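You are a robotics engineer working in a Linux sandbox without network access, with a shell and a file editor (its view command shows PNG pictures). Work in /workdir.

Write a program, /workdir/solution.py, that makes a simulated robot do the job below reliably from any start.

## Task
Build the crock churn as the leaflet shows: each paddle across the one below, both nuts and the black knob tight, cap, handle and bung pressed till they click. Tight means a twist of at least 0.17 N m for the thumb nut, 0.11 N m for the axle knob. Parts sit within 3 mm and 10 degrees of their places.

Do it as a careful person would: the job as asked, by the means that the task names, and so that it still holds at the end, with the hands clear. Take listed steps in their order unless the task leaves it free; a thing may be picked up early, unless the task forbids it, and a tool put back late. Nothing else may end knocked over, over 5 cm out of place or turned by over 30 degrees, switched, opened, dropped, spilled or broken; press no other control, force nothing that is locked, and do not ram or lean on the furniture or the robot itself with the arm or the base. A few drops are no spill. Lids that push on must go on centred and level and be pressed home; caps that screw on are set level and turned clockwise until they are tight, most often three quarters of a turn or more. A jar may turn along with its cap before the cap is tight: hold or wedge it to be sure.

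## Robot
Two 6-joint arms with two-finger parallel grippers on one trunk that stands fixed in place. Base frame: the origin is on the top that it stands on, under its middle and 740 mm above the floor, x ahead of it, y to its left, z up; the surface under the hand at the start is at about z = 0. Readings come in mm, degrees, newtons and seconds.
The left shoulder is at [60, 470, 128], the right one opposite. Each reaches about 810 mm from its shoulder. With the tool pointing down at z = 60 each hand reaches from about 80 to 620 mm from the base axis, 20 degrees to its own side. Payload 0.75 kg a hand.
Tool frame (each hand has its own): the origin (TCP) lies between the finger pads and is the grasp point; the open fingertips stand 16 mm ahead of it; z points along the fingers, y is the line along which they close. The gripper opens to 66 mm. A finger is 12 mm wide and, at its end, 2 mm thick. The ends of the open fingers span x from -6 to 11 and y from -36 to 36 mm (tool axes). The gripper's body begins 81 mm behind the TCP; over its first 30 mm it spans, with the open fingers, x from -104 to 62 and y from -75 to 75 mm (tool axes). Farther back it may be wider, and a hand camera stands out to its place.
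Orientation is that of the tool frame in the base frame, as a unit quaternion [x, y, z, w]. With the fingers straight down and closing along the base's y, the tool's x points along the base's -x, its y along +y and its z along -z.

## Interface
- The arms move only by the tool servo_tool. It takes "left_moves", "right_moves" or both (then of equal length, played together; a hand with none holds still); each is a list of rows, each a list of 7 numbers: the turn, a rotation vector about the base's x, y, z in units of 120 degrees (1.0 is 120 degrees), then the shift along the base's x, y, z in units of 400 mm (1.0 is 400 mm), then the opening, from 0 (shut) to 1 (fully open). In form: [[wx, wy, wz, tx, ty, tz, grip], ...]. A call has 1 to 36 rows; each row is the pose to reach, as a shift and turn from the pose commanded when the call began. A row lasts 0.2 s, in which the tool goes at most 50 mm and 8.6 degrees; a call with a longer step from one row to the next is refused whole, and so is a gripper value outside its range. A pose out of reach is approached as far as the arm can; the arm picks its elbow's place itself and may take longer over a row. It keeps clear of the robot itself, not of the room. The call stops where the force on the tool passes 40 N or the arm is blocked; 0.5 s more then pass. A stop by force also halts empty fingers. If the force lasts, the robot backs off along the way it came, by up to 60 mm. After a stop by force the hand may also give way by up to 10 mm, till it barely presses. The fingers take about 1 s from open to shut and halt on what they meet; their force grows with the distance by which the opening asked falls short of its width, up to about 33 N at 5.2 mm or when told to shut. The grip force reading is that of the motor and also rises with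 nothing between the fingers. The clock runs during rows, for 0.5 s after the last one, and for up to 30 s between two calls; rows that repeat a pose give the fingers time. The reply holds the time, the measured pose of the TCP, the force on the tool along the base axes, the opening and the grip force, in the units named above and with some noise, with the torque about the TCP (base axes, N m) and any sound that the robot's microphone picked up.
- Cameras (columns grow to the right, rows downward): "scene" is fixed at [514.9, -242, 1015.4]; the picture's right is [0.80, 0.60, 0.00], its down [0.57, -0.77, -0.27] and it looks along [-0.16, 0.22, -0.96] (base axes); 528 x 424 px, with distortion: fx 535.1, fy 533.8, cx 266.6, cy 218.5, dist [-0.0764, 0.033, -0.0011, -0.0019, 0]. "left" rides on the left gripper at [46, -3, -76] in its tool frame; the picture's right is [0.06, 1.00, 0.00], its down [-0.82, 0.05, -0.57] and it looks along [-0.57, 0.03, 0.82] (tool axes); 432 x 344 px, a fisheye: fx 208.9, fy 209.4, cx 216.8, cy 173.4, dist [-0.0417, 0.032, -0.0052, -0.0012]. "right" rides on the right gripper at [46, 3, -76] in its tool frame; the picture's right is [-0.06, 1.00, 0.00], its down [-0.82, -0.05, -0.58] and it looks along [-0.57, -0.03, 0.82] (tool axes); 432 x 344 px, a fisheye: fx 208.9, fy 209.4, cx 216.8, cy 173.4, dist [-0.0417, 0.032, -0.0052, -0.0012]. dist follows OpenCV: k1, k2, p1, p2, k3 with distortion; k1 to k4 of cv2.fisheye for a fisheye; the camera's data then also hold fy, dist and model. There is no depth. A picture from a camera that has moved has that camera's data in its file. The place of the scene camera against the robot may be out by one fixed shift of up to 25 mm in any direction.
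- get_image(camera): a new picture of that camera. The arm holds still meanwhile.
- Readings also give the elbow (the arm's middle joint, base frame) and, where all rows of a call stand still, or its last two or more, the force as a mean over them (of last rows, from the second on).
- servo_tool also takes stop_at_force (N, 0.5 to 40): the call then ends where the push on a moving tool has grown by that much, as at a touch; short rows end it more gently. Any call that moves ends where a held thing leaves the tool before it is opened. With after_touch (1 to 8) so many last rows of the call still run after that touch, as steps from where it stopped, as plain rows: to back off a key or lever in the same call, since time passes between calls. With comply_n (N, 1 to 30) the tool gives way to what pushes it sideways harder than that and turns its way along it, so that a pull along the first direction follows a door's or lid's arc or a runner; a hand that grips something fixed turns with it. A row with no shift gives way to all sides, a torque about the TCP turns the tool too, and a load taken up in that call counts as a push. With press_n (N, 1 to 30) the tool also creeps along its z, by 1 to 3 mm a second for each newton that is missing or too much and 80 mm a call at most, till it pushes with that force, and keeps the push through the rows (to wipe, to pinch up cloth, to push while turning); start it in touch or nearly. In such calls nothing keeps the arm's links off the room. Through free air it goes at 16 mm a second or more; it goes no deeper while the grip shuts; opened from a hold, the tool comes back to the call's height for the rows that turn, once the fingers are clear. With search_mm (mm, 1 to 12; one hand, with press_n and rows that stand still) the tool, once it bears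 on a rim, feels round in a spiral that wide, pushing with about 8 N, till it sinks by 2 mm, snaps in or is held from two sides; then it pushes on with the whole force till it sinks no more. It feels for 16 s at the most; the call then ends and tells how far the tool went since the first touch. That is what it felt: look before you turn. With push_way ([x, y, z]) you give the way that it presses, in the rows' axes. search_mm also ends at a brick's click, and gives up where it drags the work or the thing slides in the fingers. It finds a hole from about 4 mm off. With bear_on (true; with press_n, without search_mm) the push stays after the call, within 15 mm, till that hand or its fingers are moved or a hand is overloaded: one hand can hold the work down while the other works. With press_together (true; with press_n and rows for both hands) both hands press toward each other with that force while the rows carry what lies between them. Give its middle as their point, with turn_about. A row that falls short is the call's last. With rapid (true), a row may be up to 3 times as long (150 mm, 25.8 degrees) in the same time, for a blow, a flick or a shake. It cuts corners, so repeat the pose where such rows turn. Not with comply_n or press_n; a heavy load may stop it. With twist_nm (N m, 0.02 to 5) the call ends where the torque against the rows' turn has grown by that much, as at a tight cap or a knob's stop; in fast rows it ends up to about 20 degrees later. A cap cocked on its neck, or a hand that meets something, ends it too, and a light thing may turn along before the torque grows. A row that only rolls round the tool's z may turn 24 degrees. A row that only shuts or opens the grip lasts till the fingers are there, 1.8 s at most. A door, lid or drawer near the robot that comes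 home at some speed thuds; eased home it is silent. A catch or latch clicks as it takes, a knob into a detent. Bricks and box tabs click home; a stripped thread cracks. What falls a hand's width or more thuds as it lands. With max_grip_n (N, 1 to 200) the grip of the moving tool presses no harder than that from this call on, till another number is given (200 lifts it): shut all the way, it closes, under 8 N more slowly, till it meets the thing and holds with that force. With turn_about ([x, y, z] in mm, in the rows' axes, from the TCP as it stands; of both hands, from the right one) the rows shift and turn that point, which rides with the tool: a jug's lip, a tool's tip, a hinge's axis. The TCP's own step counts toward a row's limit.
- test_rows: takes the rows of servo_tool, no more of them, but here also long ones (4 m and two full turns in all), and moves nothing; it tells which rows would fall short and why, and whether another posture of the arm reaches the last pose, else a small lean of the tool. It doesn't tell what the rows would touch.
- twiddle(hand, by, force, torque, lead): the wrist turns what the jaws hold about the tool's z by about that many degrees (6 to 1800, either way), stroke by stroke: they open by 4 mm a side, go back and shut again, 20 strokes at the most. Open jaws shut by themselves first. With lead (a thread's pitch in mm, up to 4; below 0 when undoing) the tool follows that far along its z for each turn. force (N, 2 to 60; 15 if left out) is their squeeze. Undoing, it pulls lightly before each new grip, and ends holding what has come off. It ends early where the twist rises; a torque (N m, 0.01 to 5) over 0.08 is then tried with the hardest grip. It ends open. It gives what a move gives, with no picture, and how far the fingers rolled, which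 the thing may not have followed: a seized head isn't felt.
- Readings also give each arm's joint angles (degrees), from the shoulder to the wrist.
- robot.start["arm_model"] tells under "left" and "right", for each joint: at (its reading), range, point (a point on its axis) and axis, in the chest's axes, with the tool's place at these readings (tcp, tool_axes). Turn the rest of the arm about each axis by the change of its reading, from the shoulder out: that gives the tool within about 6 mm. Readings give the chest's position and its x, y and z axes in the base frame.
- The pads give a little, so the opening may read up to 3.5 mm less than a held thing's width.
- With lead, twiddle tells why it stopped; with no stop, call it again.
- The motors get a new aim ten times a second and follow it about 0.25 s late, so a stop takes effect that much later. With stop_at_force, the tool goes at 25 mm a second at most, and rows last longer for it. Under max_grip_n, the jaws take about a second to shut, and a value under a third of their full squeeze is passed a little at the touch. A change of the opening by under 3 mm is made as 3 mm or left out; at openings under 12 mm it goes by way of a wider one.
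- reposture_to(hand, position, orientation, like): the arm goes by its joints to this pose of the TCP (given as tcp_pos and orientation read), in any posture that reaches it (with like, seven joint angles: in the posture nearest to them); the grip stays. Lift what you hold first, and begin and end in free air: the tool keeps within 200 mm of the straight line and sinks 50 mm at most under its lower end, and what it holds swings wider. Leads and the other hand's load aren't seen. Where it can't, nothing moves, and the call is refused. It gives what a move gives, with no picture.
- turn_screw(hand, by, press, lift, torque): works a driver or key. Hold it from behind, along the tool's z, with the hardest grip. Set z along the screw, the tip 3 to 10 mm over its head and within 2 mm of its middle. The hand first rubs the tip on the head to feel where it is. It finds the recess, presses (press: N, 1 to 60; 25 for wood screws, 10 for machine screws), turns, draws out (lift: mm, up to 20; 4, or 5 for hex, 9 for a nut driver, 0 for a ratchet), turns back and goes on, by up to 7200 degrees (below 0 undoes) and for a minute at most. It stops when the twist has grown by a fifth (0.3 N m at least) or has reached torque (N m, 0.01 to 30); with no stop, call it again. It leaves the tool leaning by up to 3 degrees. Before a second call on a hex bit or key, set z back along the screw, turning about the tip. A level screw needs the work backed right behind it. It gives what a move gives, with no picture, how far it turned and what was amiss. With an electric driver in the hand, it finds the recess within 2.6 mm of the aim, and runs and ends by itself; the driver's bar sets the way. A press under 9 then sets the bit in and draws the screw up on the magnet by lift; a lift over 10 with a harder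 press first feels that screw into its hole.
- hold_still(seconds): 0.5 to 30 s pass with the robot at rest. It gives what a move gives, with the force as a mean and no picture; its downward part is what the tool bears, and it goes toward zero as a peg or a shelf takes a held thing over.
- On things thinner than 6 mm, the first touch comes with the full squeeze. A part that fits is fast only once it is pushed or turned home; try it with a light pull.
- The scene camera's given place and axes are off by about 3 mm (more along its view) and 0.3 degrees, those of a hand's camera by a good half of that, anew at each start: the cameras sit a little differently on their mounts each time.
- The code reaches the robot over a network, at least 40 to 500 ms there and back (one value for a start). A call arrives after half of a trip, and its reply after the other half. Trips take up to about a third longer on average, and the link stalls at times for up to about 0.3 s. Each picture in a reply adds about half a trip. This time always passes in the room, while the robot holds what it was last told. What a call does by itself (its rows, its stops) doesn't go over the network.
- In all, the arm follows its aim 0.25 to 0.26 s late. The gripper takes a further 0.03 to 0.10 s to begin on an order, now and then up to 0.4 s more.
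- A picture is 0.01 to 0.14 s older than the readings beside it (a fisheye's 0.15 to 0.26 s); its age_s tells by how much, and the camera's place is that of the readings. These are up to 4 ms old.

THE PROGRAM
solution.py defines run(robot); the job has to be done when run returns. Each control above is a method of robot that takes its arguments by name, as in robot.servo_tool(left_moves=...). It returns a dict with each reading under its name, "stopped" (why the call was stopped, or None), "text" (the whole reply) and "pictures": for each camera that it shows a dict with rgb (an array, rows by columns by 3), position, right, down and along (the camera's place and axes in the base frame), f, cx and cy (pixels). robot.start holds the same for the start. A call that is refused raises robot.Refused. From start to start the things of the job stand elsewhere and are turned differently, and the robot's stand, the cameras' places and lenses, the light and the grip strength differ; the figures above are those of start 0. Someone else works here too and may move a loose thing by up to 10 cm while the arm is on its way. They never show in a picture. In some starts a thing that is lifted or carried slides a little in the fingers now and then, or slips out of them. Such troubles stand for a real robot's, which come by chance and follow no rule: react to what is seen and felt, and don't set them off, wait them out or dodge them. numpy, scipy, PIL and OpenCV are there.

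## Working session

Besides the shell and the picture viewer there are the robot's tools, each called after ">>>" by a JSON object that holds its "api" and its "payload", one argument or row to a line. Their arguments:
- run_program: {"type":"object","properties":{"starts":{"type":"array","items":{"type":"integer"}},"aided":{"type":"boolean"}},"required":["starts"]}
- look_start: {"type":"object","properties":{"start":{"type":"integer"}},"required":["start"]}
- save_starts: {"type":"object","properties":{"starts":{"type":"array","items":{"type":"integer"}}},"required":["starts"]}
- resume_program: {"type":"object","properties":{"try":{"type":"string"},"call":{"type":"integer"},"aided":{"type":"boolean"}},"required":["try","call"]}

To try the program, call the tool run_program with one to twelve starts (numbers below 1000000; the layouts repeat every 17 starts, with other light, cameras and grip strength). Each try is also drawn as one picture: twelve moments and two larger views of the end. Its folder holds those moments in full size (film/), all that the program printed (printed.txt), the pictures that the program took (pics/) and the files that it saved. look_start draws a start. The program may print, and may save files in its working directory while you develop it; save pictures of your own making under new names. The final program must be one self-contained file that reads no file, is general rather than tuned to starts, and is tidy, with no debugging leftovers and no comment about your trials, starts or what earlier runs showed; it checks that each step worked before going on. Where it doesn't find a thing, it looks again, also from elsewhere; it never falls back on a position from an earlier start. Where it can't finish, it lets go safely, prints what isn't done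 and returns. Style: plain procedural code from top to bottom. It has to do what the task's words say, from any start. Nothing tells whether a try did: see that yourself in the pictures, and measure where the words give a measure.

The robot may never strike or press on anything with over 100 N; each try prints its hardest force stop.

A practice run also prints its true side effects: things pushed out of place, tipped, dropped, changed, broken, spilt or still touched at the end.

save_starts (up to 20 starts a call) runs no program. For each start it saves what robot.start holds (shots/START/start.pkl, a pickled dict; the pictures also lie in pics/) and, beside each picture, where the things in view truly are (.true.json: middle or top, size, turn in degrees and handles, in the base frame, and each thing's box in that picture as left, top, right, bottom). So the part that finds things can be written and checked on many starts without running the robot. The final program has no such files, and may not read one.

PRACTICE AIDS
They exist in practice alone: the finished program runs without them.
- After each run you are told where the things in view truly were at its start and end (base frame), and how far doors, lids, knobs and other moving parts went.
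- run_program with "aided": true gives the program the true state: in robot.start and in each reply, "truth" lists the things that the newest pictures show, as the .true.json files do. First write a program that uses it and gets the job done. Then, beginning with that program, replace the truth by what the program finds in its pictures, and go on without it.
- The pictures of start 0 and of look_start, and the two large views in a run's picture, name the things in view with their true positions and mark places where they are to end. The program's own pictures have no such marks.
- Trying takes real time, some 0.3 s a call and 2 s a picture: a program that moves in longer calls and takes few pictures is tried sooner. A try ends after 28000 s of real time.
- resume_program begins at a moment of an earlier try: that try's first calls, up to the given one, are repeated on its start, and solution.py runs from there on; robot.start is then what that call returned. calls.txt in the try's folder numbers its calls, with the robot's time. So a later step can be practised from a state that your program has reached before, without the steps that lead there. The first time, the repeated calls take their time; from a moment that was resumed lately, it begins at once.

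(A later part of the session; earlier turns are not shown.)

>>> {"api": "run_program", "payload": {
  "starts": [0,8,15],
  "aided": true
}}

```text
start 0: the program ran to its end; ended at 137 s after 94 calls; force stops 0; side effects: none; picture: runs/007_start0/film.png
truly, at the start (base frame, mm): churn crock middle [290.0, 31.0, 62.0], turned 46.0 degrees; dasher shaft middle [355.0, 170.0, 64.0], turned 46.0 degrees; churn paddle middle [139.0, -247.0, 17.0], turned 46.0 degrees; churn paddle middle [226.0, -158.0, 17.0], turned 46.0 degrees; churn paddle middle [183.0, -290.0, 17.0], turned 46.0 degrees; churn paddle middle [270.0, -201.0, 17.0], turned 46.0 degrees; gear plate middle [101.0, -121.0, 42.0], turned 46.0 degrees; brass pinion middle [441.0, 86.0, 16.0], turned 46.0 degrees; crank wheel middle [456.0, 246.0, 21.0], turned 46.0 degrees; thumb nut middle [491.0, 38.0, 16.0], turned 46.0 degrees; thumb nut middle [535.0, 82.0, 16.0], turned 46.0 degrees; shaft cap middle [484.0, 131.0, 17.0], turned 46.0 degrees; axle knob middle [578.0, 127.0, 16.0], turned 46.0 degrees; crank handle middle [620.0, 171.0, 35.0], turned 46.0 degrees; cork bung middle [549.0, 198.0, 21.0], turned 46.0 degrees; crock churn leaflet middle [169.0, 226.0, 133.0], turned 45.0 degrees
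truly, at the end (base frame, mm): churn crock middle [290.0, 31.0, 62.0], turned 46.0 degrees; dasher shaft middle [355.0, 170.0, 64.0], turned 46.0 degrees; churn paddle middle [139.0, -247.0, 17.0], turned 46.0 degrees; churn paddle middle [226.0, -158.0, 17.0], turned 46.0 degrees; churn paddle middle [183.0, -290.0, 17.0], turned 46.0 degrees; churn paddle middle [270.0, -201.0, 17.0], turned 46.0 degrees; gear plate middle [101.0, -121.0, 42.0], turned 46.0 degrees; brass pinion middle [441.0, 86.0, 16.0], turned 46.0 degrees; crank wheel middle [456.0, 246.0, 21.0], turned 46.0 degrees; thumb nut middle [491.0, 38.0, 16.0], turned 46.0 degrees; thumb nut middle [535.0, 82.0, 16.0], turned 46.0 degrees; shaft cap middle [484.0, 131.0, 17.0], turned 46.0 degrees; axle knob middle [578.0, 127.0, 16.0], turned 46.0 degrees; crank handle middle [620.0, 171.0, 35.0], turned 46.0 degrees; cork bung middle [549.0, 198.0, 21.0], turned 46.0 degrees; crock churn leaflet middle [164.0, 228.0, 133.0], turned 44.0 degrees
.44 -183.32   90.  ] [-29.83 -19.13 -68.32] [2.54 0.49 1.78] None lag [ -5.17 -36.86  -2.9    4.88 -38.54   1.97] j2 -15
go right [ 226.11 -157.53   60.  ] [ 42.75 -17.56 -13.42] [ 2.19 -1.38 -0.16] None lag [ -3.16 -43.02  -9.9    7.2  -36.23   2.21] j2 -0
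go right [ 166.44 -183.32  200.  ] [-56.76  19.45  46.97] [-3.25  2.77  1.33] None lag [ -4.33 -29.09  -1.76   4.08 -33.29   0.96] j2 -16
go right [  82.34 -227.22  260.  ] [-94.49  34.45 -56.35] [-0.86 -1.94 -3.21] None lag [-10.23 -15.84  24.57   4.53 -41.98  -1.8 ] j2 -29
go left [499.88 161.96 200.  ] [ 2.32  0.46 -0.51] [ 0.16 -0.16 -0.07] None lag [ 0.01  1.28  1.69  0.22 -2.38  0.03] j2 31
go left [455.98 246.06 120.  ] [2.72 1.61 1.1 ] [-0.2  -0.3   0.32] None lag [-0.1   0.73  0.67  0.06 -1.55 -0.28] j2 21
go left [455.98 246.06  70.  ] [ 1.87 -0.1  -4.  ] [ 0.08 -0.61 -0.04] None lag [-0.11  0.18  0.1   0.1  -1.24 -0.29] j2 24
go left [470.36 232.17  70.  ] [1.36 2.22 4.1 ] [-0.62  0.02  0.04] None lag [-0.02  0.29 -0.19 -0.03 -1.17 -0.18] j2 27
go left [521.71 126.98 110.  ] [0.73 0.15 1.29] [ 0.28  0.35 -0.37] None lag [-0.13  0.49 -0.04  0.25 -1.45 -0.  ] j2 41
go left [441.08  86.68  60.  ] [-0.4  -1.6  -1.05] [ 0.03 -0.19  0.45] None lag [ 0.02  0.38 -0.09  0.25 -1.37 -0.21] j2 34
go left [484.15 131.28  60.  ] [0.66 3.66 1.31] [-0.18  0.21 -0.41] None lag [-0.17  0.46 -0.09  0.25 -1.4  -0.13] j2 35
go left [534.5   82.65  60.  ] [1.52 0.54 1.28] [-0.05  0.12 -0.07] None lag [-0.2   0.46 -0.36  0.24 -1.24 -0.08] j2 40
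go left [578.27 127.97  65.  ] [-0.03  2.32  1.23] [0.02 0.17 0.  ] None lag [-0.35  0.67 -0.09  0.24 -1.4  -0.08] j2 42
go left [548.75 198.18  70.  ] [-2.26 -2.65  3.24] [-0.12  0.2   0.6 ] None lag [-0.06  1.39  0.8   0.07 -1.76 -0.22] j2 38
go left [570.33 177.34 110.  ] [-2.37  0.2  -1.71] [-0.02 -0.32 -0.05] None lag [-0.07  1.68  1.63  0.05 -2.07 -0.1 ] j2 45
go left [619.94 171.13 100.  ] [ 3.91 -2.61 -1.05] [ 0.13  0.33 -0.04] None lag [ 0.11  0.98  0.32  0.05 -1.73 -0.1 ] j2 44
go left [428.93 174.87 170.  ] [-1.56  2.96 -3.9 ] [ 0.1  -0.76 -0.11] None lag [-0.23  0.74  0.62  0.12 -1.58 -0.37] j2 23
go left [354.76 170.04 160.  ] [-0.64 -2.11  0.1 ] [-0.09 -0.21  0.05] None lag [ 0.06  0.72  0.58  0.04 -1.41 -0.11] j2 13
go left [354.76 170.04 160.  ] [ 1.   -1.76 -2.5 ] [-0.    0.   -0.17] None lag [ 0.03  0.72  0.5   0.06 -1.55 -0.05] j2 13
go left [354.76 170.04 160.  ] [-0.12 -0.32 -2.1 ] [ 0.27 -0.18  0.13] None lag [ 0.04  0.62  0.54  0.06 -1.54 -0.08] j2 13

start 8: the program ran to its end; ended at 133 s after 98 calls; force stops 5, the hardest at 54 N; side effects: none; picture: runs/007_start8/film.png
truly, at the start (base frame, mm): churn crock middle [322.0, -60.0, 62.0], turned 135.0 degrees; dasher shaft middle [184.0, 7.0, 64.0], turned 135.0 degrees; churn paddle middle [598.0, -216.0, 17.0], turned 135.0 degrees; churn paddle middle [509.0, -127.0, 17.0], turned 135.0 degrees; churn paddle middle [641.0, -172.0, 17.0], turned 135.0 degrees; churn paddle middle [553.0, -83.0, 17.0], turned 135.0 degrees; gear plate middle [470.0, -251.0, 42.0], turned 135.0 degrees; brass pinion middle [269.0, 92.0, 16.0], turned 135.0 degrees; crank wheel middle [110.0, 110.0, 21.0], turned 135.0 degrees; thumb nut middle [318.0, 141.0, 16.0], turned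 135.0 degrees; thumb nut middle [274.0, 185.0, 16.0], turned 135.0 degrees; shaft cap middle [225.0, 136.0, 17.0], turned 135.0 degrees; axle knob middle [230.0, 230.0, 16.0], turned 135.0 degrees; crank handle middle [187.0, 272.0, 35.0], turned 135.0 degrees; cork bung middle [159.0, 202.0, 21.0], turned 135.0 degrees; crock churn leaflet middle [182.0, -238.0, 133.0], turned 135.0 degrees
truly, at the end (base frame, mm): churn crock middle [322.0, -60.0, 62.0], turned 135.0 degrees; dasher shaft middle [184.0, 7.0, 64.0], turned 135.0 degrees; churn paddle middle [598.0, -216.0, 17.0], turned 135.0 degrees; churn paddle middle [509.0, -127.0, 17.0], turned 135.0 degrees; churn paddle middle [641.0, -172.0, 17.0], turned 135.0 degrees; churn paddle middle [553.0, -83.0, 17.0], turned 135.0 degrees; gear plate middle [470.0, -251.0, 42.0], turned 135.0 degrees; brass pinion middle [269.0, 92.0, 16.0], turned 135.0 degrees; crank wheel middle [93.0, 95.0, 21.0], turned 136.0 degrees; thumb nut middle [318.0, 141.0, 16.0], turned 135.0 degrees; thumb nut middle [274.0, 185.0, 16.0], turned 135.0 degrees; shaft cap middle [225.0, 136.0, 17.0], turned 135.0 degrees; axle knob middle [230.0, 230.0, 16.0], turned 135.0 degrees; crank handle middle [176.0, 243.0, 19.0], turned 157.0 degrees; cork bung middle [159.0, 201.0, 21.0], turned 135.0 degrees; crock churn board middle [350.0, -32.0, 13.0], turned 135.0 degrees
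] [ -9.86   1.98 -22.22] [-0.07 -1.4  -1.74] None lag [-12.26 -18.12  33.93  -1.41 -53.98   2.12] j2 5
go left [274.62 185.37  60.  ] [-17.53 -16.8  -54.94] [ 2.24 -0.42 -0.5 ] None lag [-10.46 -25.54  37.62   0.65 -64.83   2.54] j2 -4
go left [230.08 229.91  65.  ] [ -7.8    3.74 -75.37] [ 2.8  -0.42  0.72] None lag [-14.13 -37.77  41.83   5.46 -81.32  -5.38] j2 -16
go left [159.37 201.63  70.  ] [ 43.54  24.77 -29.81] [ 4.28 -0.62  0.65] None lag [-21.98 -46.8   37.44  12.42 -85.71 -17.13] j2 -11
go left [180.58 222.84 110.  ] [ 25.09 -26.3   32.74] [8.1  2.44 3.77] None lag [-22.25 -45.17  32.88  20.5  -82.05 -25.27] j2 -17
go left [187.65 272.34 100.  ] [-24.68 -58.6  -36.49] [20.62  5.35 -2.76] None lag [-25.15 -42.81  40.34  44.6  -93.99 -41.28] j2 -34
go left [180.58  81.42 170.  ] [ 85.57 -43.68 135.4 ] [14.42 -6.2   2.22] stopped in row 6 (left hand): the force on the tool passed its limit at 43 N (the readings are from after the stop); the commanded pose is now the measured one lag [-25.15 -42.81  40.34  44.6  -93.99 -41.28] j2 10
go left [184.11   7.18 160.  ] [155.56 -30.97 125.6 ] [14.41 -6.13 -1.05] stopped in row 2 (left hand): the force on the tool passed its limit at 49 N (the readings are from after the stop); the commanded pose is now the measured one lag [-25.15 -42.81  40.34  44.6  -93.99 -41.28] j2 25
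go left [184.11   7.18 160.  ] [  23.94 -158.11  125.8 ] [  8.75 -13.98 -67.25] stopped in row 3 (left hand): the force on the tool passed its limit at 54 N (the readings are from after the stop); the commanded pose is now the measured one lag [-25.15 -42.81  40.34  44.6  -93.99 -41.28] j2 25
go left [184.11   7.18 160.  ] [ 81.41 133.35 125.8 ] [15.34  4.94 67.62] stopped in row 3 (left hand): the force on the tool passed its limit at 49 N (the readings are from after the stop); the commanded pose is now the measured one lag [-25.15 -42.81  40.34  44.6  -93.99 -41.28] j2 25
go left [162.9   84.96 150.  ] [ 67.02 -31.77 115.6 ] [15.   -4.26 -2.6 ] stopped in row 3 (left hand): the force on the tool passed its limit at 48 N (the readings are from after the stop); the commanded pose is now the measured one lag [-25.15 -42.81  40.34  44.6  -93.99 -41.28] j2 9
go left [166.44  74.35 110.  ] [  34.36 -136.01  -47.5 ] [ 47.17  21.6  -15.63] None lag [ -27.73  -36.7    43.73  103.69 -131.65  -76.24] j2 -4
go left [162.9   84.96 150.  ] [  68.96 -154.43   90.3 ] [46.   20.86 33.49] None lag [ -22.69  -19.57   39.16  139.58 -142.45 -117.43] j2 9

start 15: the program ran to its end; ended at 145 s after 99 calls; force stops 6, the hardest at 66 N; side effects: none; picture: runs/007_start15/film.png
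truly, at the start (base frame, mm): churn crock middle [322.0, -60.0, 62.0], turned 135.0 degrees; dasher shaft middle [184.0, 7.0, 64.0], turned 135.0 degrees; churn paddle middle [598.0, -216.0, 17.0], turned 135.0 degrees; churn paddle middle [509.0, -127.0, 17.0], turned 135.0 degrees; churn paddle middle [641.0, -172.0, 17.0], turned 135.0 degrees; churn paddle middle [553.0, -83.0, 17.0], turned 135.0 degrees; gear plate middle [470.0, -251.0, 42.0], turned 135.0 degrees; brass pinion middle [269.0, 92.0, 16.0], turned 135.0 degrees; crank wheel middle [110.0, 110.0, 21.0], turned 135.0 degrees; thumb nut middle [318.0, 141.0, 16.0], turned 135.0 degrees; thumb nut middle [274.0, 185.0, 16.0], turned 135.0 degrees; shaft cap middle [225.0, 136.0, 17.0], turned 135.0 degrees; axle knob middle [230.0, 230.0, 16.0], turned 135.0 degrees; crank handle middle [187.0, 272.0, 35.0], turned 135.0 degrees; cork bung middle [159.0, 202.0, 21.0], turned 135.0 degrees; crock churn leaflet middle [163.0, -219.0, 133.0], turned 135.0 degrees
truly, at the end (base frame, mm): churn crock middle [322.0, -60.0, 62.0], turned 135.0 degrees; dasher shaft middle [184.0, 7.0, 64.0], turned 135.0 degrees; churn paddle middle [598.0, -216.0, 17.0], turned 135.0 degrees; churn paddle middle [509.0, -127.0, 17.0], turned 135.0 degrees; churn paddle middle [641.0, -172.0, 17.0], turned 135.0 degrees; churn paddle middle [553.0, -83.0, 17.0], turned 135.0 degrees; gear plate middle [470.0, -251.0, 42.0], turned 135.0 degrees; brass pinion middle [269.0, 92.0, 16.0], turned 135.0 degrees; crank wheel middle [120.0, 53.0, 21.0], turned 141.0 degrees; thumb nut middle [318.0, 141.0, 16.0], turned 135.0 degrees; thumb nut middle [274.0, 185.0, 16.0], turned 135.0 degrees; shaft cap middle [225.0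, 136.0, 17.0], turned 135.0 degrees; axle knob middle [230.0, 230.0, 16.0], turned 135.0 degrees; crank handle middle [187.0, 272.0, 35.0], turned 135.0 degrees; cork bung middle [159.0, 201.0, 21.0], turned 135.0 degrees; crock churn board middle [350.0, -32.0, 13.0], turned 135.0 degrees
13.9  -47.81] j2 -5
go left [268.97  92.03  60.  ] [13.38 -2.16 10.64] [-0.1  -2.19  0.27] None lag [ -4.59 -33.94 -13.44  -0.65 -10.6  -47.66] j2 15
go left [225.13 135.87  60.  ] [-16.44   1.74 -29.39] [ 0.45 -1.84  1.2 ] None lag [ -4.98 -35.09 -11.33  -0.18 -13.28 -49.1 ] j2 5
go left [274.62 185.37  60.  ] [-21.39   5.23 -32.5 ] [ 0.6  -0.11 -0.3 ] None lag [ -6.28 -38.53  -7.09   1.76 -20.7  -51.65] j2 -4
go left [230.08 229.91  65.  ] [-19.86   7.14 -47.12] [ 0.94 -0.66 -0.56] None lag [ -8.42 -45.    -2.49   4.83 -31.26 -55.84] j2 -16
go left [159.37 201.63  70.  ] [30.54 -6.36  3.86] [-1.45 -1.59  2.19] None lag [ -5.8  -48.88  -7.95   2.18 -28.53 -53.24] j2 -11
go left [180.58 222.84 110.  ] [-24.8    4.97  20.32] [-1.5  -1.15 -0.9 ] None lag [ -5.76 -44.57  -6.02   0.86 -24.39 -51.77] j2 -17
go left [187.65 272.34 100.  ] [-43.61   8.82 -48.4 ] [ 0.49  1.31 -1.31] None lag [ -8.91 -44.25   4.6    2.99 -35.92 -54.74] j2 -34
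go left [180.58  81.42 170.  ] [ 68.22 -12.74 132.5 ] [-3.98 -1.34 -0.02] stopped in row 7 (left hand): the force on the tool passed its limit at 66 N (the readings are from after the stop); the commanded pose is now the measured one lag [ -8.91 -44.25   4.6    2.99 -35.92 -54.74] j2 10
go left [184.11   7.18 160.  ] [130.84  -1.39 122.3 ] [-4.29 -0.32 -2.01] stopped in row 3 (left hand): the force on the tool passed its limit at 52 N (the readings are from after the stop); the commanded pose is now the measured one lag [ -8.91 -44.25   4.6    2.99 -35.92 -54.74] j2 25
go left [184.11   7.18 160.  ] [  32.51 -104.84  127.2 ] [  0.39   3.14 -58.79] stopped in row 5 (left hand): the force on the tool passed its limit at 40 N (the readings are from after the stop); the commanded pose is now the measured one lag [ -8.91 -44.25   4.6    2.99 -35.92 -54.74] j2 25
go left [184.11   7.18 160.  ] [ 43.25  95.02 125.8 ] [-5.47  1.1  72.36] stopped in row 4 (left hand): the force on the tool passed its limit at 42 N (the readings are from after the stop); the commanded pose is now the measured one lag [ -8.91 -44.25   4.6    2.99 -35.92 -54.74] j2 25
go left [162.9   84.96 150.  ] [-98.69 -14.76  38.8 ] [-1.58 -1.68 -2.04] None lag [ -6.55 -24.58  26.59   1.31 -36.93 -50.04] j2 9
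go left [166.44  74.35 110.  ] [-31.38  10.57 -96.81] [ 3.94  1.34 -2.87] None lag [-11.49 -35.96  34.08  10.46 -57.26 -57.93] j2 -4
go left [162.9   84.96 150.  ] [45.    3.74 50.3 ] [-3.    0.42  4.47] None lag [-10.66 -39.59  21.35   7.97 -48.49 -59.47] j2 9
```

```bash
cd /workdir; ls -la --time-style=full-iso runs/007*/log.pkl; cat runs/007_start8/printed.txt | cut -c1-170 | head -40
```

```text
-rw-r--r-- 1 agent agent 21791807 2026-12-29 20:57:31.743822155 +0000 runs/007_start0/log.pkl
-rw-r--r-- 1 agent agent 23150631 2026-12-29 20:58:20.251824200 +0000 runs/007_start15/log.pkl
-rw-r--r-- 1 agent agent 23145953 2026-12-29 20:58:10.855823804 +0000 runs/007_start8/log.pkl
go left [131.08 215.77 260.  ] [ 0.15 -1.58 -7.89] [-0.02  0.55  0.36] None lag [ 0.41  0.19  1.62 -0.1  -1.99  0.06] j2 -25
skip right [ 576.56 -272.13  260.  ]
go right [322. -60. 230.] [0.93 0.71 4.5 ] [0.08 2.   0.04] None lag [-0.11  1.34  1.52  0.1  -2.06 -0.13] j2 28
go right [322. -60. 150.] [ 1.08 -1.28  3.3 ] [-0.56 -0.17  0.2 ] None lag [ 0.15  1.15  0.77 -0.3  -1.3   0.08] j2 26
go right [322. -60. 150.] [ 0.24 -1.51 -1.  ] [ 0.07 -0.25 -0.43] None lag [ 0.1   1.    0.6  -0.18 -1.33  0.23] j2 26
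go right [322. -60. 150.] [-0.57  0.64 -1.5 ] [-0.41 -0.04  0.34] None lag [ 0.07  0.95  0.6  -0.06 -1.33  0.1 ] j2 26
go right [322. -60. 150.] [-0.64 -0.07 -0.4 ] [-0.15 -0.21  0.2 ] None lag [ 0.09  0.94  0.6  -0.11 -1.27  0.06] j2 26
go right [322. -60. 150.] [0.57 0.02 0.3 ] [-0.28  0.23 -0.01] None lag [ 0.09  1.    0.72 -0.05 -1.41  0.06] j2 26
go right [322. -60. 150.] [-0.61 -0.85  0.8 ] [-0.33 -0.11 -0.02] None lag [ 0.09  1.04  0.73  0.01 -1.44  0.  ] j2 26
go right [322. -60. 150.] [1.85 0.48 0.6 ] [-0.32  0.35  0.04] None lag [ 0.12  1.    0.64 -0.07 -1.48  0.02] j2 26
go right [300.79 -81.21 150.  ] [ 0.77  0.89 -3.58] [-0.13 -0.01  0.34] None lag [ 0.06  0.53  0.57 -0.15 -1.88  0.02] j2 8
go right [336.14 -45.86 170.  ] [-4.86  0.3   2.19] [ 0.03 -0.35 -0.51] None lag [ 0.02  1.62  2.09 -0.12 -1.97  0.53] j2 42
go right [272.5  -38.79 140.  ] [2.93 1.4  3.8 ] [-0.01  0.32  0.37] None lag [-0.01  1.32  1.03 -0.12 -1.43  0.14] j2 25
go right [ 343.21 -109.5   140.  ] [-0.21 -0.52 -1.1 ] [-0.2  -0.16  0.29] None lag [ 0.06  1.15  0.93 -0.22 -1.29  0.04] j2 21
go right [322. -60. 230.] [ 3.38 -1.21 -1.6 ] [0.1  0.06 0.2 ] None lag [ 0.15  0.52  0.13 -0.12 -1.15 -0.02] j2 28
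skip right [ 576.56 -272.13  260.  ]
go left [279.57 -17.57 220.  ] [ 2.93 10.24  1.01] [-0.39  0.58 -2.04] None lag [-0.47 -0.02  1.04 -0.35 -2.13  0.94] j2 31
go left [293.72 -31.72 150.  ] [  8.     3.64 -70.76] [-0.39  0.39 -1.3 ] None lag [-0.62 -2.64  5.18 -0.54 -8.37  1.5 ] j2 34
go left [272.5 -10.5 150. ] [ 10.29  12.38 -68.3 ] [ -6.13  -8.42 -72.21] None lag [-1.44 -6.08  7.26 -0.59 -7.9  41.78] j2 36
go left [272.5 -10.5 150. ] [-15.93  -2.98 -68.3 ] [ 5.64 -8.57 67.28] None lag [-2.31 -9.4   9.66 -0.75 -7.46  4.38] j2 36
go left [244.22  17.78 160.  ] [-65.21  29.99 -33.81] [-1.33 15.32 -4.05] None lag [ -5.27   6.39  53.79  -0.96 -45.67   5.41] j2 10
go left [251.29  10.71 220.  ] [-19.61  19.77   8.03] [-0.52  0.01 -2.26] None lag [ -7.14  10.82  60.21  -1.09 -47.58   5.55] j2 21
go left [131.08 215.77 260.  ] [36.88 56.33 59.87] [-0.72  3.02 -0.77] None lag [-20.79   9.52  47.58   0.18 -39.74  -6.74] j2 -25
go right [ 534.13 -187.28  200.  ] [-3.2   0.06  1.28] [-0.1   0.09  0.32] None lag [ 0.17  1.69  2.08 -0.19 -2.02 -0.26] j2 36
go right [ 470.49 -250.92  170.  ] [2.44 0.08 0.7 ] [-0.03  0.11 -0.61] None lag [ 0.18  1.35  1.46 -0.18 -1.81  0.25] j2 22
go right [ 470.49 -250.92  100.  ] [ 1.1   0.04 -5.  ] [ 0.   -0.47 -0.14] None lag [ 0.18  0.88  1.24 -0.18 -1.85  0.34] j2 24
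go right [ 477.56 -243.85  100.  ] [ 1.56 -4.52  4.7 ] [ 0.25  0.03 -0.08] None lag [ 0.15  0.62  0.32 -0.18 -1.36  0.36] j2 26
go right [ 477.56 -243.85  100.  ] [-1.14 -1.52 -1.  ] [-0.17  0.15  0.34] None lag [ 0.15  0.82  0.68 -0.13 -1.63  0.14] j2 26
go right [ 534.13 -187.28   90.  ] [4.68 0.21 4.26] [-0.05  0.4   0.24] None lag [ 0.15  0.81 -0.26 -0.19 -1.07 -0.05] j2 29
go right [ 509.38 -127.18   60.  ] [ 0.41  0.94 -1.46] [-0.17 -0.19 -0.67] None lag [ 0.12  0.52 -0.55 -0.19 -0.9   0.43] j2 36
go right [ 534.13 -187.28  200.  ] [-2.7   2.05 -0.44] [0.05 0.   0.42] None lag [-0.09  1.46  1.27 -0.09 -1.78 -0.24] j2 36
skip right [ 576.56 -272.13  260.  ]
go left [194.72 152.13 200.  ] [ 12.88 -18.7  -11.21] [1.43 0.48 1.83] None lag [-18.44   8.05  47.06   1.08 -41.07  -6.29] j2 -9
go left [109.87 109.71 120.  ] [ 56.36  26.71 -44.7 ] [-2.48 -1.8   2.69] None lag [-21.47  -3.52  41.08  -1.01 -45.04  -9.67] j2 4
go left [109.87 109.71  70.  ] [ 57.47  11.42 -41.7 ] [-1.64  0.21 -1.29] None lag [-22.42 -15.37  34.11  -2.12 -50.12  -8.98] j2 8
go left [124.01 123.85  70.  ] [ 9.42 26.46 -6.8 ] [-2.67  1.03 -2.3 ] None lag [-22.47 -18.4   31.31  -2.02 -52.72  -7.25] j2 6
go left [230.08 173.35 110.  ] [-47.81 -60.52  -4.67] [ 3.58 -3.76 -0.12] None lag [-15.46 -14.36  39.29  -0.59 -51.81  -1.98] j2 -5
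go left [268.97  92.03  60.  ] [ 44.71 -24.41   3.59] [-0.29  3.96  0.94] None lag [-12.06 -16.92  32.7   -1.38 -51.87   1.07] j2 15
go left [225.13 135.87  60.  ] [ -9.86   1.98 -22.22] [-0.07 -1.4  -1.74] None lag [-12.26 -18.12  33.93  -1.41 -53.98   2.12] j2 5
go left [274.62 185.37  60.  ] [-17.53 -16.8  -54.94] [ 2.24 -0.42 -0.5 ] None lag [-10.46 -25.54  37.62   0.65 -64.83   2.54] j2 -4
```

```bash
cd /workdir && ls -la . dev src runs && cat src/10_motion.py
```

```text
.:
total 48
drwxr-xr-x  8 agent agent 4096 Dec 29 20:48 .
drwxr-xr-x 22 root  root  4096 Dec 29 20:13 ..
drwxr-xr-x  2 agent agent 4096 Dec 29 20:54 dev
-rw-r--r--  1 agent agent  382 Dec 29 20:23 lib0.py
drwxr-xr-x  2 agent agent 4096 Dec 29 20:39 pics
drwxr-xr-x 11 agent agent 4096 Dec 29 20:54 runs
drwxr-xr-x 18 agent agent 4096 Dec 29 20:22 shots
-rw-r--r--  1 agent agent 8940 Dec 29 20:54 solution.py
drwxr-xr-x  2 agent agent 4096 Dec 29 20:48 src
drwxr-xr-x  3 agent agent 4096 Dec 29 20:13 start0

dev:
total 56
drwxr-xr-x 2 agent agent 4096 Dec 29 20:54 .
drwxr-xr-x 8 agent agent 4096 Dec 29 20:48 ..
-rw-r--r-- 1 agent agent 2179 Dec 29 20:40 ba1.py
-rw-r--r-- 1 agent agent 1596 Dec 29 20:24 base.py
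-rw-r--r-- 1 agent agent  706 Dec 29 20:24 e1.py
-rw-r--r-- 1 agent agent 1927 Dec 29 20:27 e2.py
-rw-r--r-- 1 agent agent 1022 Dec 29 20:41 e3.py
-rw-r--r-- 1 agent agent 1564 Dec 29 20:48 e4.py
-rw-r--r-- 1 agent agent 2082 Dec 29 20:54 e5.py
-rw-r--r-- 1 agent agent 1270 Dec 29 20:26 kin.py
-rw-r--r-- 1 agent agent  681 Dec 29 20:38 mont.py
-rw-r--r-- 1 agent agent  415 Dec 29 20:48 spy.py
-rw-r--r-- 1 agent agent 6401 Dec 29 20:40 vis0.py

runs:
total 44
drwxr-xr-x 11 agent agent 4096 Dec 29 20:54 .
drwxr-xr-x  8 agent agent 4096 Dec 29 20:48 ..
drwxr-xr-x  3 agent agent 4096 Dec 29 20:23 002_start1
drwxr-xr-x  4 agent agent 4096 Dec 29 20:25 003_start1
drwxr-xr-x  4 agent agent 4096 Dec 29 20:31 004_start1
drwxr-xr-x  4 agent agent 4096 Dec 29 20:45 005_start1
drwxr-xr-x  4 agent agent 4096 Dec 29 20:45 005_start4
drwxr-xr-x  4 agent agent 4096 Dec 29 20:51 006_start14
drwxr-xr-x  4 agent agent 4096 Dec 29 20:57 007_start0
drwxr-xr-x  4 agent agent 4096 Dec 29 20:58 007_start15
drwxr-xr-x  4 agent agent 4096 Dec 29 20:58 007_start8

src:
total 16
drwxr-xr-x 2 agent agent 4096 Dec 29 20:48 .
drwxr-xr-x 8 agent agent 4096 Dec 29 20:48 ..
-rw-r--r-- 1 agent agent 6443 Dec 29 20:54 10_motion.py
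import numpy as np
import cv2
from scipy.spatial.transform import Rotation
from scipy.optimize import least_squares

HANDS = ('left', 'right')
UP = np.array([0., 0., 1.])
LINK_TO_TOOL = np.array([[0., 0, 1], [0, 1, 0], [-1, 0, 0]])
STICTION = np.radians([.37, .7, .5, .3, .25, .4])      # first guess of each joint's dead band
S = {}                                                  # all that is known about this job


def turn(w):
    return Rotation.from_rotvec(w).as_matrix()


def rotvec(R):
    return Rotation.from_matrix(R).as_rotvec()


def about(axis, a):
    c, s = np.cos(a), np.sin(a)
    i, j = (axis + 1) % 3, (axis + 2) % 3
    R = np.eye(3)
    R[i, i], R[i, j], R[j, i], R[j, j] = c, -s, s, c
    return R


def wrap(a, period=2 * np.pi):
    return (a + period / 2) % period - period / 2


def norm(v):
    return float(np.linalg.norm(v))


def new_arm(start, hand):
    model = start['arm_model'][hand]
    pts = np.array(model['point']) + start['chest position']
    tcp = np.array(model['tcp']) + start['chest position']
    arm = dict(shoulder=pts[1], links=(norm(pts[3] - pts[1]), norm(pts[5] - pts[3]), norm(tcp - pts[5])),
               grip=1., lag=np.column_stack([np.zeros(6), STICTION]),
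               lag_cov=np.array([np.diag([.01, d * .3]) ** 2 for d in STICTION]))
    S[hand] = arm
    p, R = read_pose(start, hand)
    arm['q'] = joints(hand, p, R)
    arm['aim'] = joints(hand, p, turn(np.cross(R[:, 2], -UP)) @ R)


def read_pose(reply, hand):
    return np.array(reply[hand + '_tcp_pos'], float), Rotation.from_quat(reply[hand + '_orientation']).as_matrix()


def chain(hand, q):
    """Elbow, wrist, TCP and tool axes for the angles: azimuth, lift, bend, twist, pitch, roll."""
    upper, fore, tool = S[hand]['links']
    R = about(2, q[0]) @ about(1, -q[1])
    elbow = S[hand]['shoulder'] + upper * R[:, 0]
    R = R @ about(1, q[2])
    wrist = elbow + fore * R[:, 0]
    R = R @ about(0, q[3]) @ about(1, q[4]) @ about(0, q[5])
    return elbow, wrist, wrist + tool * R[:, 0], R @ LINK_TO_TOOL


def joints(hand, p, R):
    """Inverse of chain; a place out of reach gives a straight arm."""
    upper, fore, tool = S[hand]['links']
    w = p - tool * R[:, 2] - S[hand]['shoulder']
    d = min(norm(w), upper + fore - 1e-3)
    azimuth = np.arctan2(w[1], w[0])
    lift = np.arctan2(w[2], np.hypot(w[0], w[1])) + np.arccos((upper ** 2 + d ** 2 - fore ** 2) / (2 * upper * d))
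    bend = np.arccos((d ** 2 - upper ** 2 - fore ** 2) / (2 * upper * fore))
    W = (about(2, azimuth) @ about(1, bend - lift)).T @ R @ LINK_TO_TOOL.T
    return np.array([azimuth, lift, bend, np.arctan2(W[1, 0], -W[2, 0]), np.arccos(np.clip(W[0, 0], -1, 1)),
                     np.arctan2(W[0, 1], W[0, 2])])


def note(reply):
    S['reply'] = reply
    for hand in HANDS:
        S[hand]['q'] = joints(hand, *read_pose(reply, hand))
    return reply


def send(hand, aims, grips=None, **options):
    """Play joint aims as rows, in as many calls as they need."""
    arm = S[hand]
    grips = [arm['grip']] * len(aims) if grips is None else grips
    rows, (p0, R0) = [], chain(hand, arm['aim'])[2:]
    for i, (aim, grip) in enumerate(zip(aims, grips)):
        p, R = chain(hand, aim)[2:]
        rows.append([*(rotvec(R @ R0.T) / np.radians(120)).tolist(), *((p - p0) / 400).tolist(), float(grip)])
        if i == len(aims) - 1 or len(rows) == 36 or np.abs(rows[-1][:6]).max() > .85:
            reply = note(S['robot'].servo_tool(**{hand + '_moves': rows}, **options))
            arm['aim'], arm['grip'], rows, p0, R0 = aim, grip, [], p, R
            if reply['stopped']:
                lose_aim(hand)
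                break
    return reply


def lose_aim(hand):
    """After a call that moved the aim by itself, take the aim to be where the arm is."""
    arm = S[hand]
    arm['aim'] = arm['q'] + arm['lag'][:, 0]
    arm['lag_cov'][:, 0, 0] += STICTION ** 2


def learn_lag(hand, way, travel):
    """A moving joint trails its aim by an offset plus a dead band; keep both up to date."""
    arm = S[hand]
    for j in range(6):
        cov = arm['lag_cov'][j]
        cov += np.diag([3e-4 + .01 * travel, 1e-4 + .002 * travel]) ** 2
        if way[j]:
            H = np.array([1., way[j]])
            gain = cov @ H / (H @ cov @ H + 1e-3 ** 2)
            arm['lag'][j] += gain * (arm['aim'][j] - arm['q'][j] - H @ arm['lag'][j])
            cov -= np.outer(gain, H @ cov)
    arm['lag'][:, 1] = np.clip(arm['lag'][:, 1], .3 * STICTION, 2.5 * STICTION)


def follow(hand, path, rest=2, learn=True, **options):
    """Take the joints along a path, leading each by its dead band in the way it is to go."""
    arm = S[hand]
    start = arm['q']
    lead, at, way, aims = arm['aim'] - start, start.copy(), np.zeros(6), []
    for q in path:
        moves = np.abs(q - at) > np.radians([.02, .02, .03, .06, .06, .1])
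        way[moves] = np.sign(q - at)[moves]
        at[moves] = q[moves]
        lead[moves] = (arm['lag'][:, 0] + way * arm['lag'][:, 1])[moves]
        aims.append(at + lead)
    aims = spaced(hand, aims)
    reply = send(hand, aims + aims[-1:] * rest, **options)
    if learn and not reply['stopped']:
        learn_lag(hand, way, np.abs(path[-1] - start)[:5].max())
    return reply


def spaced(hand, aims):
    """Put in more rows where a step would be too long."""
    out, last = [], S[hand]['aim']
    for aim in aims:
        (p0, R0), (p1, R1) = chain(hand, last)[2:], chain(hand, aim)[2:]
        n = int(max(norm(p1 - p0) / 46, np.degrees(norm(rotvec(R1 @ R0.T))) / 8.2)) + 1
        out += [last + (aim - last) * (i + 1) / n for i in range(n)]
        last = aim
    return out


def line(hand, q0, q1, step):
    """Joint path that takes the TCP straight from q0 to q1, easing in and out."""
    (p0, R0), (p1, R1) = chain(hand, q0)[2:], chain(hand, q1)[2:]
    swing = max(abs(q1[5] - q0[5] - q1[0] + q0[0]), norm(rotvec(R1 @ R0.T)))
    n = int(max(norm(p1 - p0) / step, np.degrees(swing) / 7.5)) + 1
    parts = np.ones(n) if n < 3 else np.r_[.5, np.ones(n - 1), .5]
    return [joints(hand, p0 + f * (p1 - p0), chain(hand, q0 + f * (q1 - q0))[3])
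            for f in np.cumsum(parts) / parts.sum()]


def upright(hand, p, roll=0., lean=0.):
    """Tool axes over p: fingers down, camera toward the shoulder, then rolled, then leaning about the jaws' line."""
    d = p - S[hand]['shoulder']
    return about(2, np.arctan2(d[1], d[0]) - roll) @ about(1, np.pi - lean)
```

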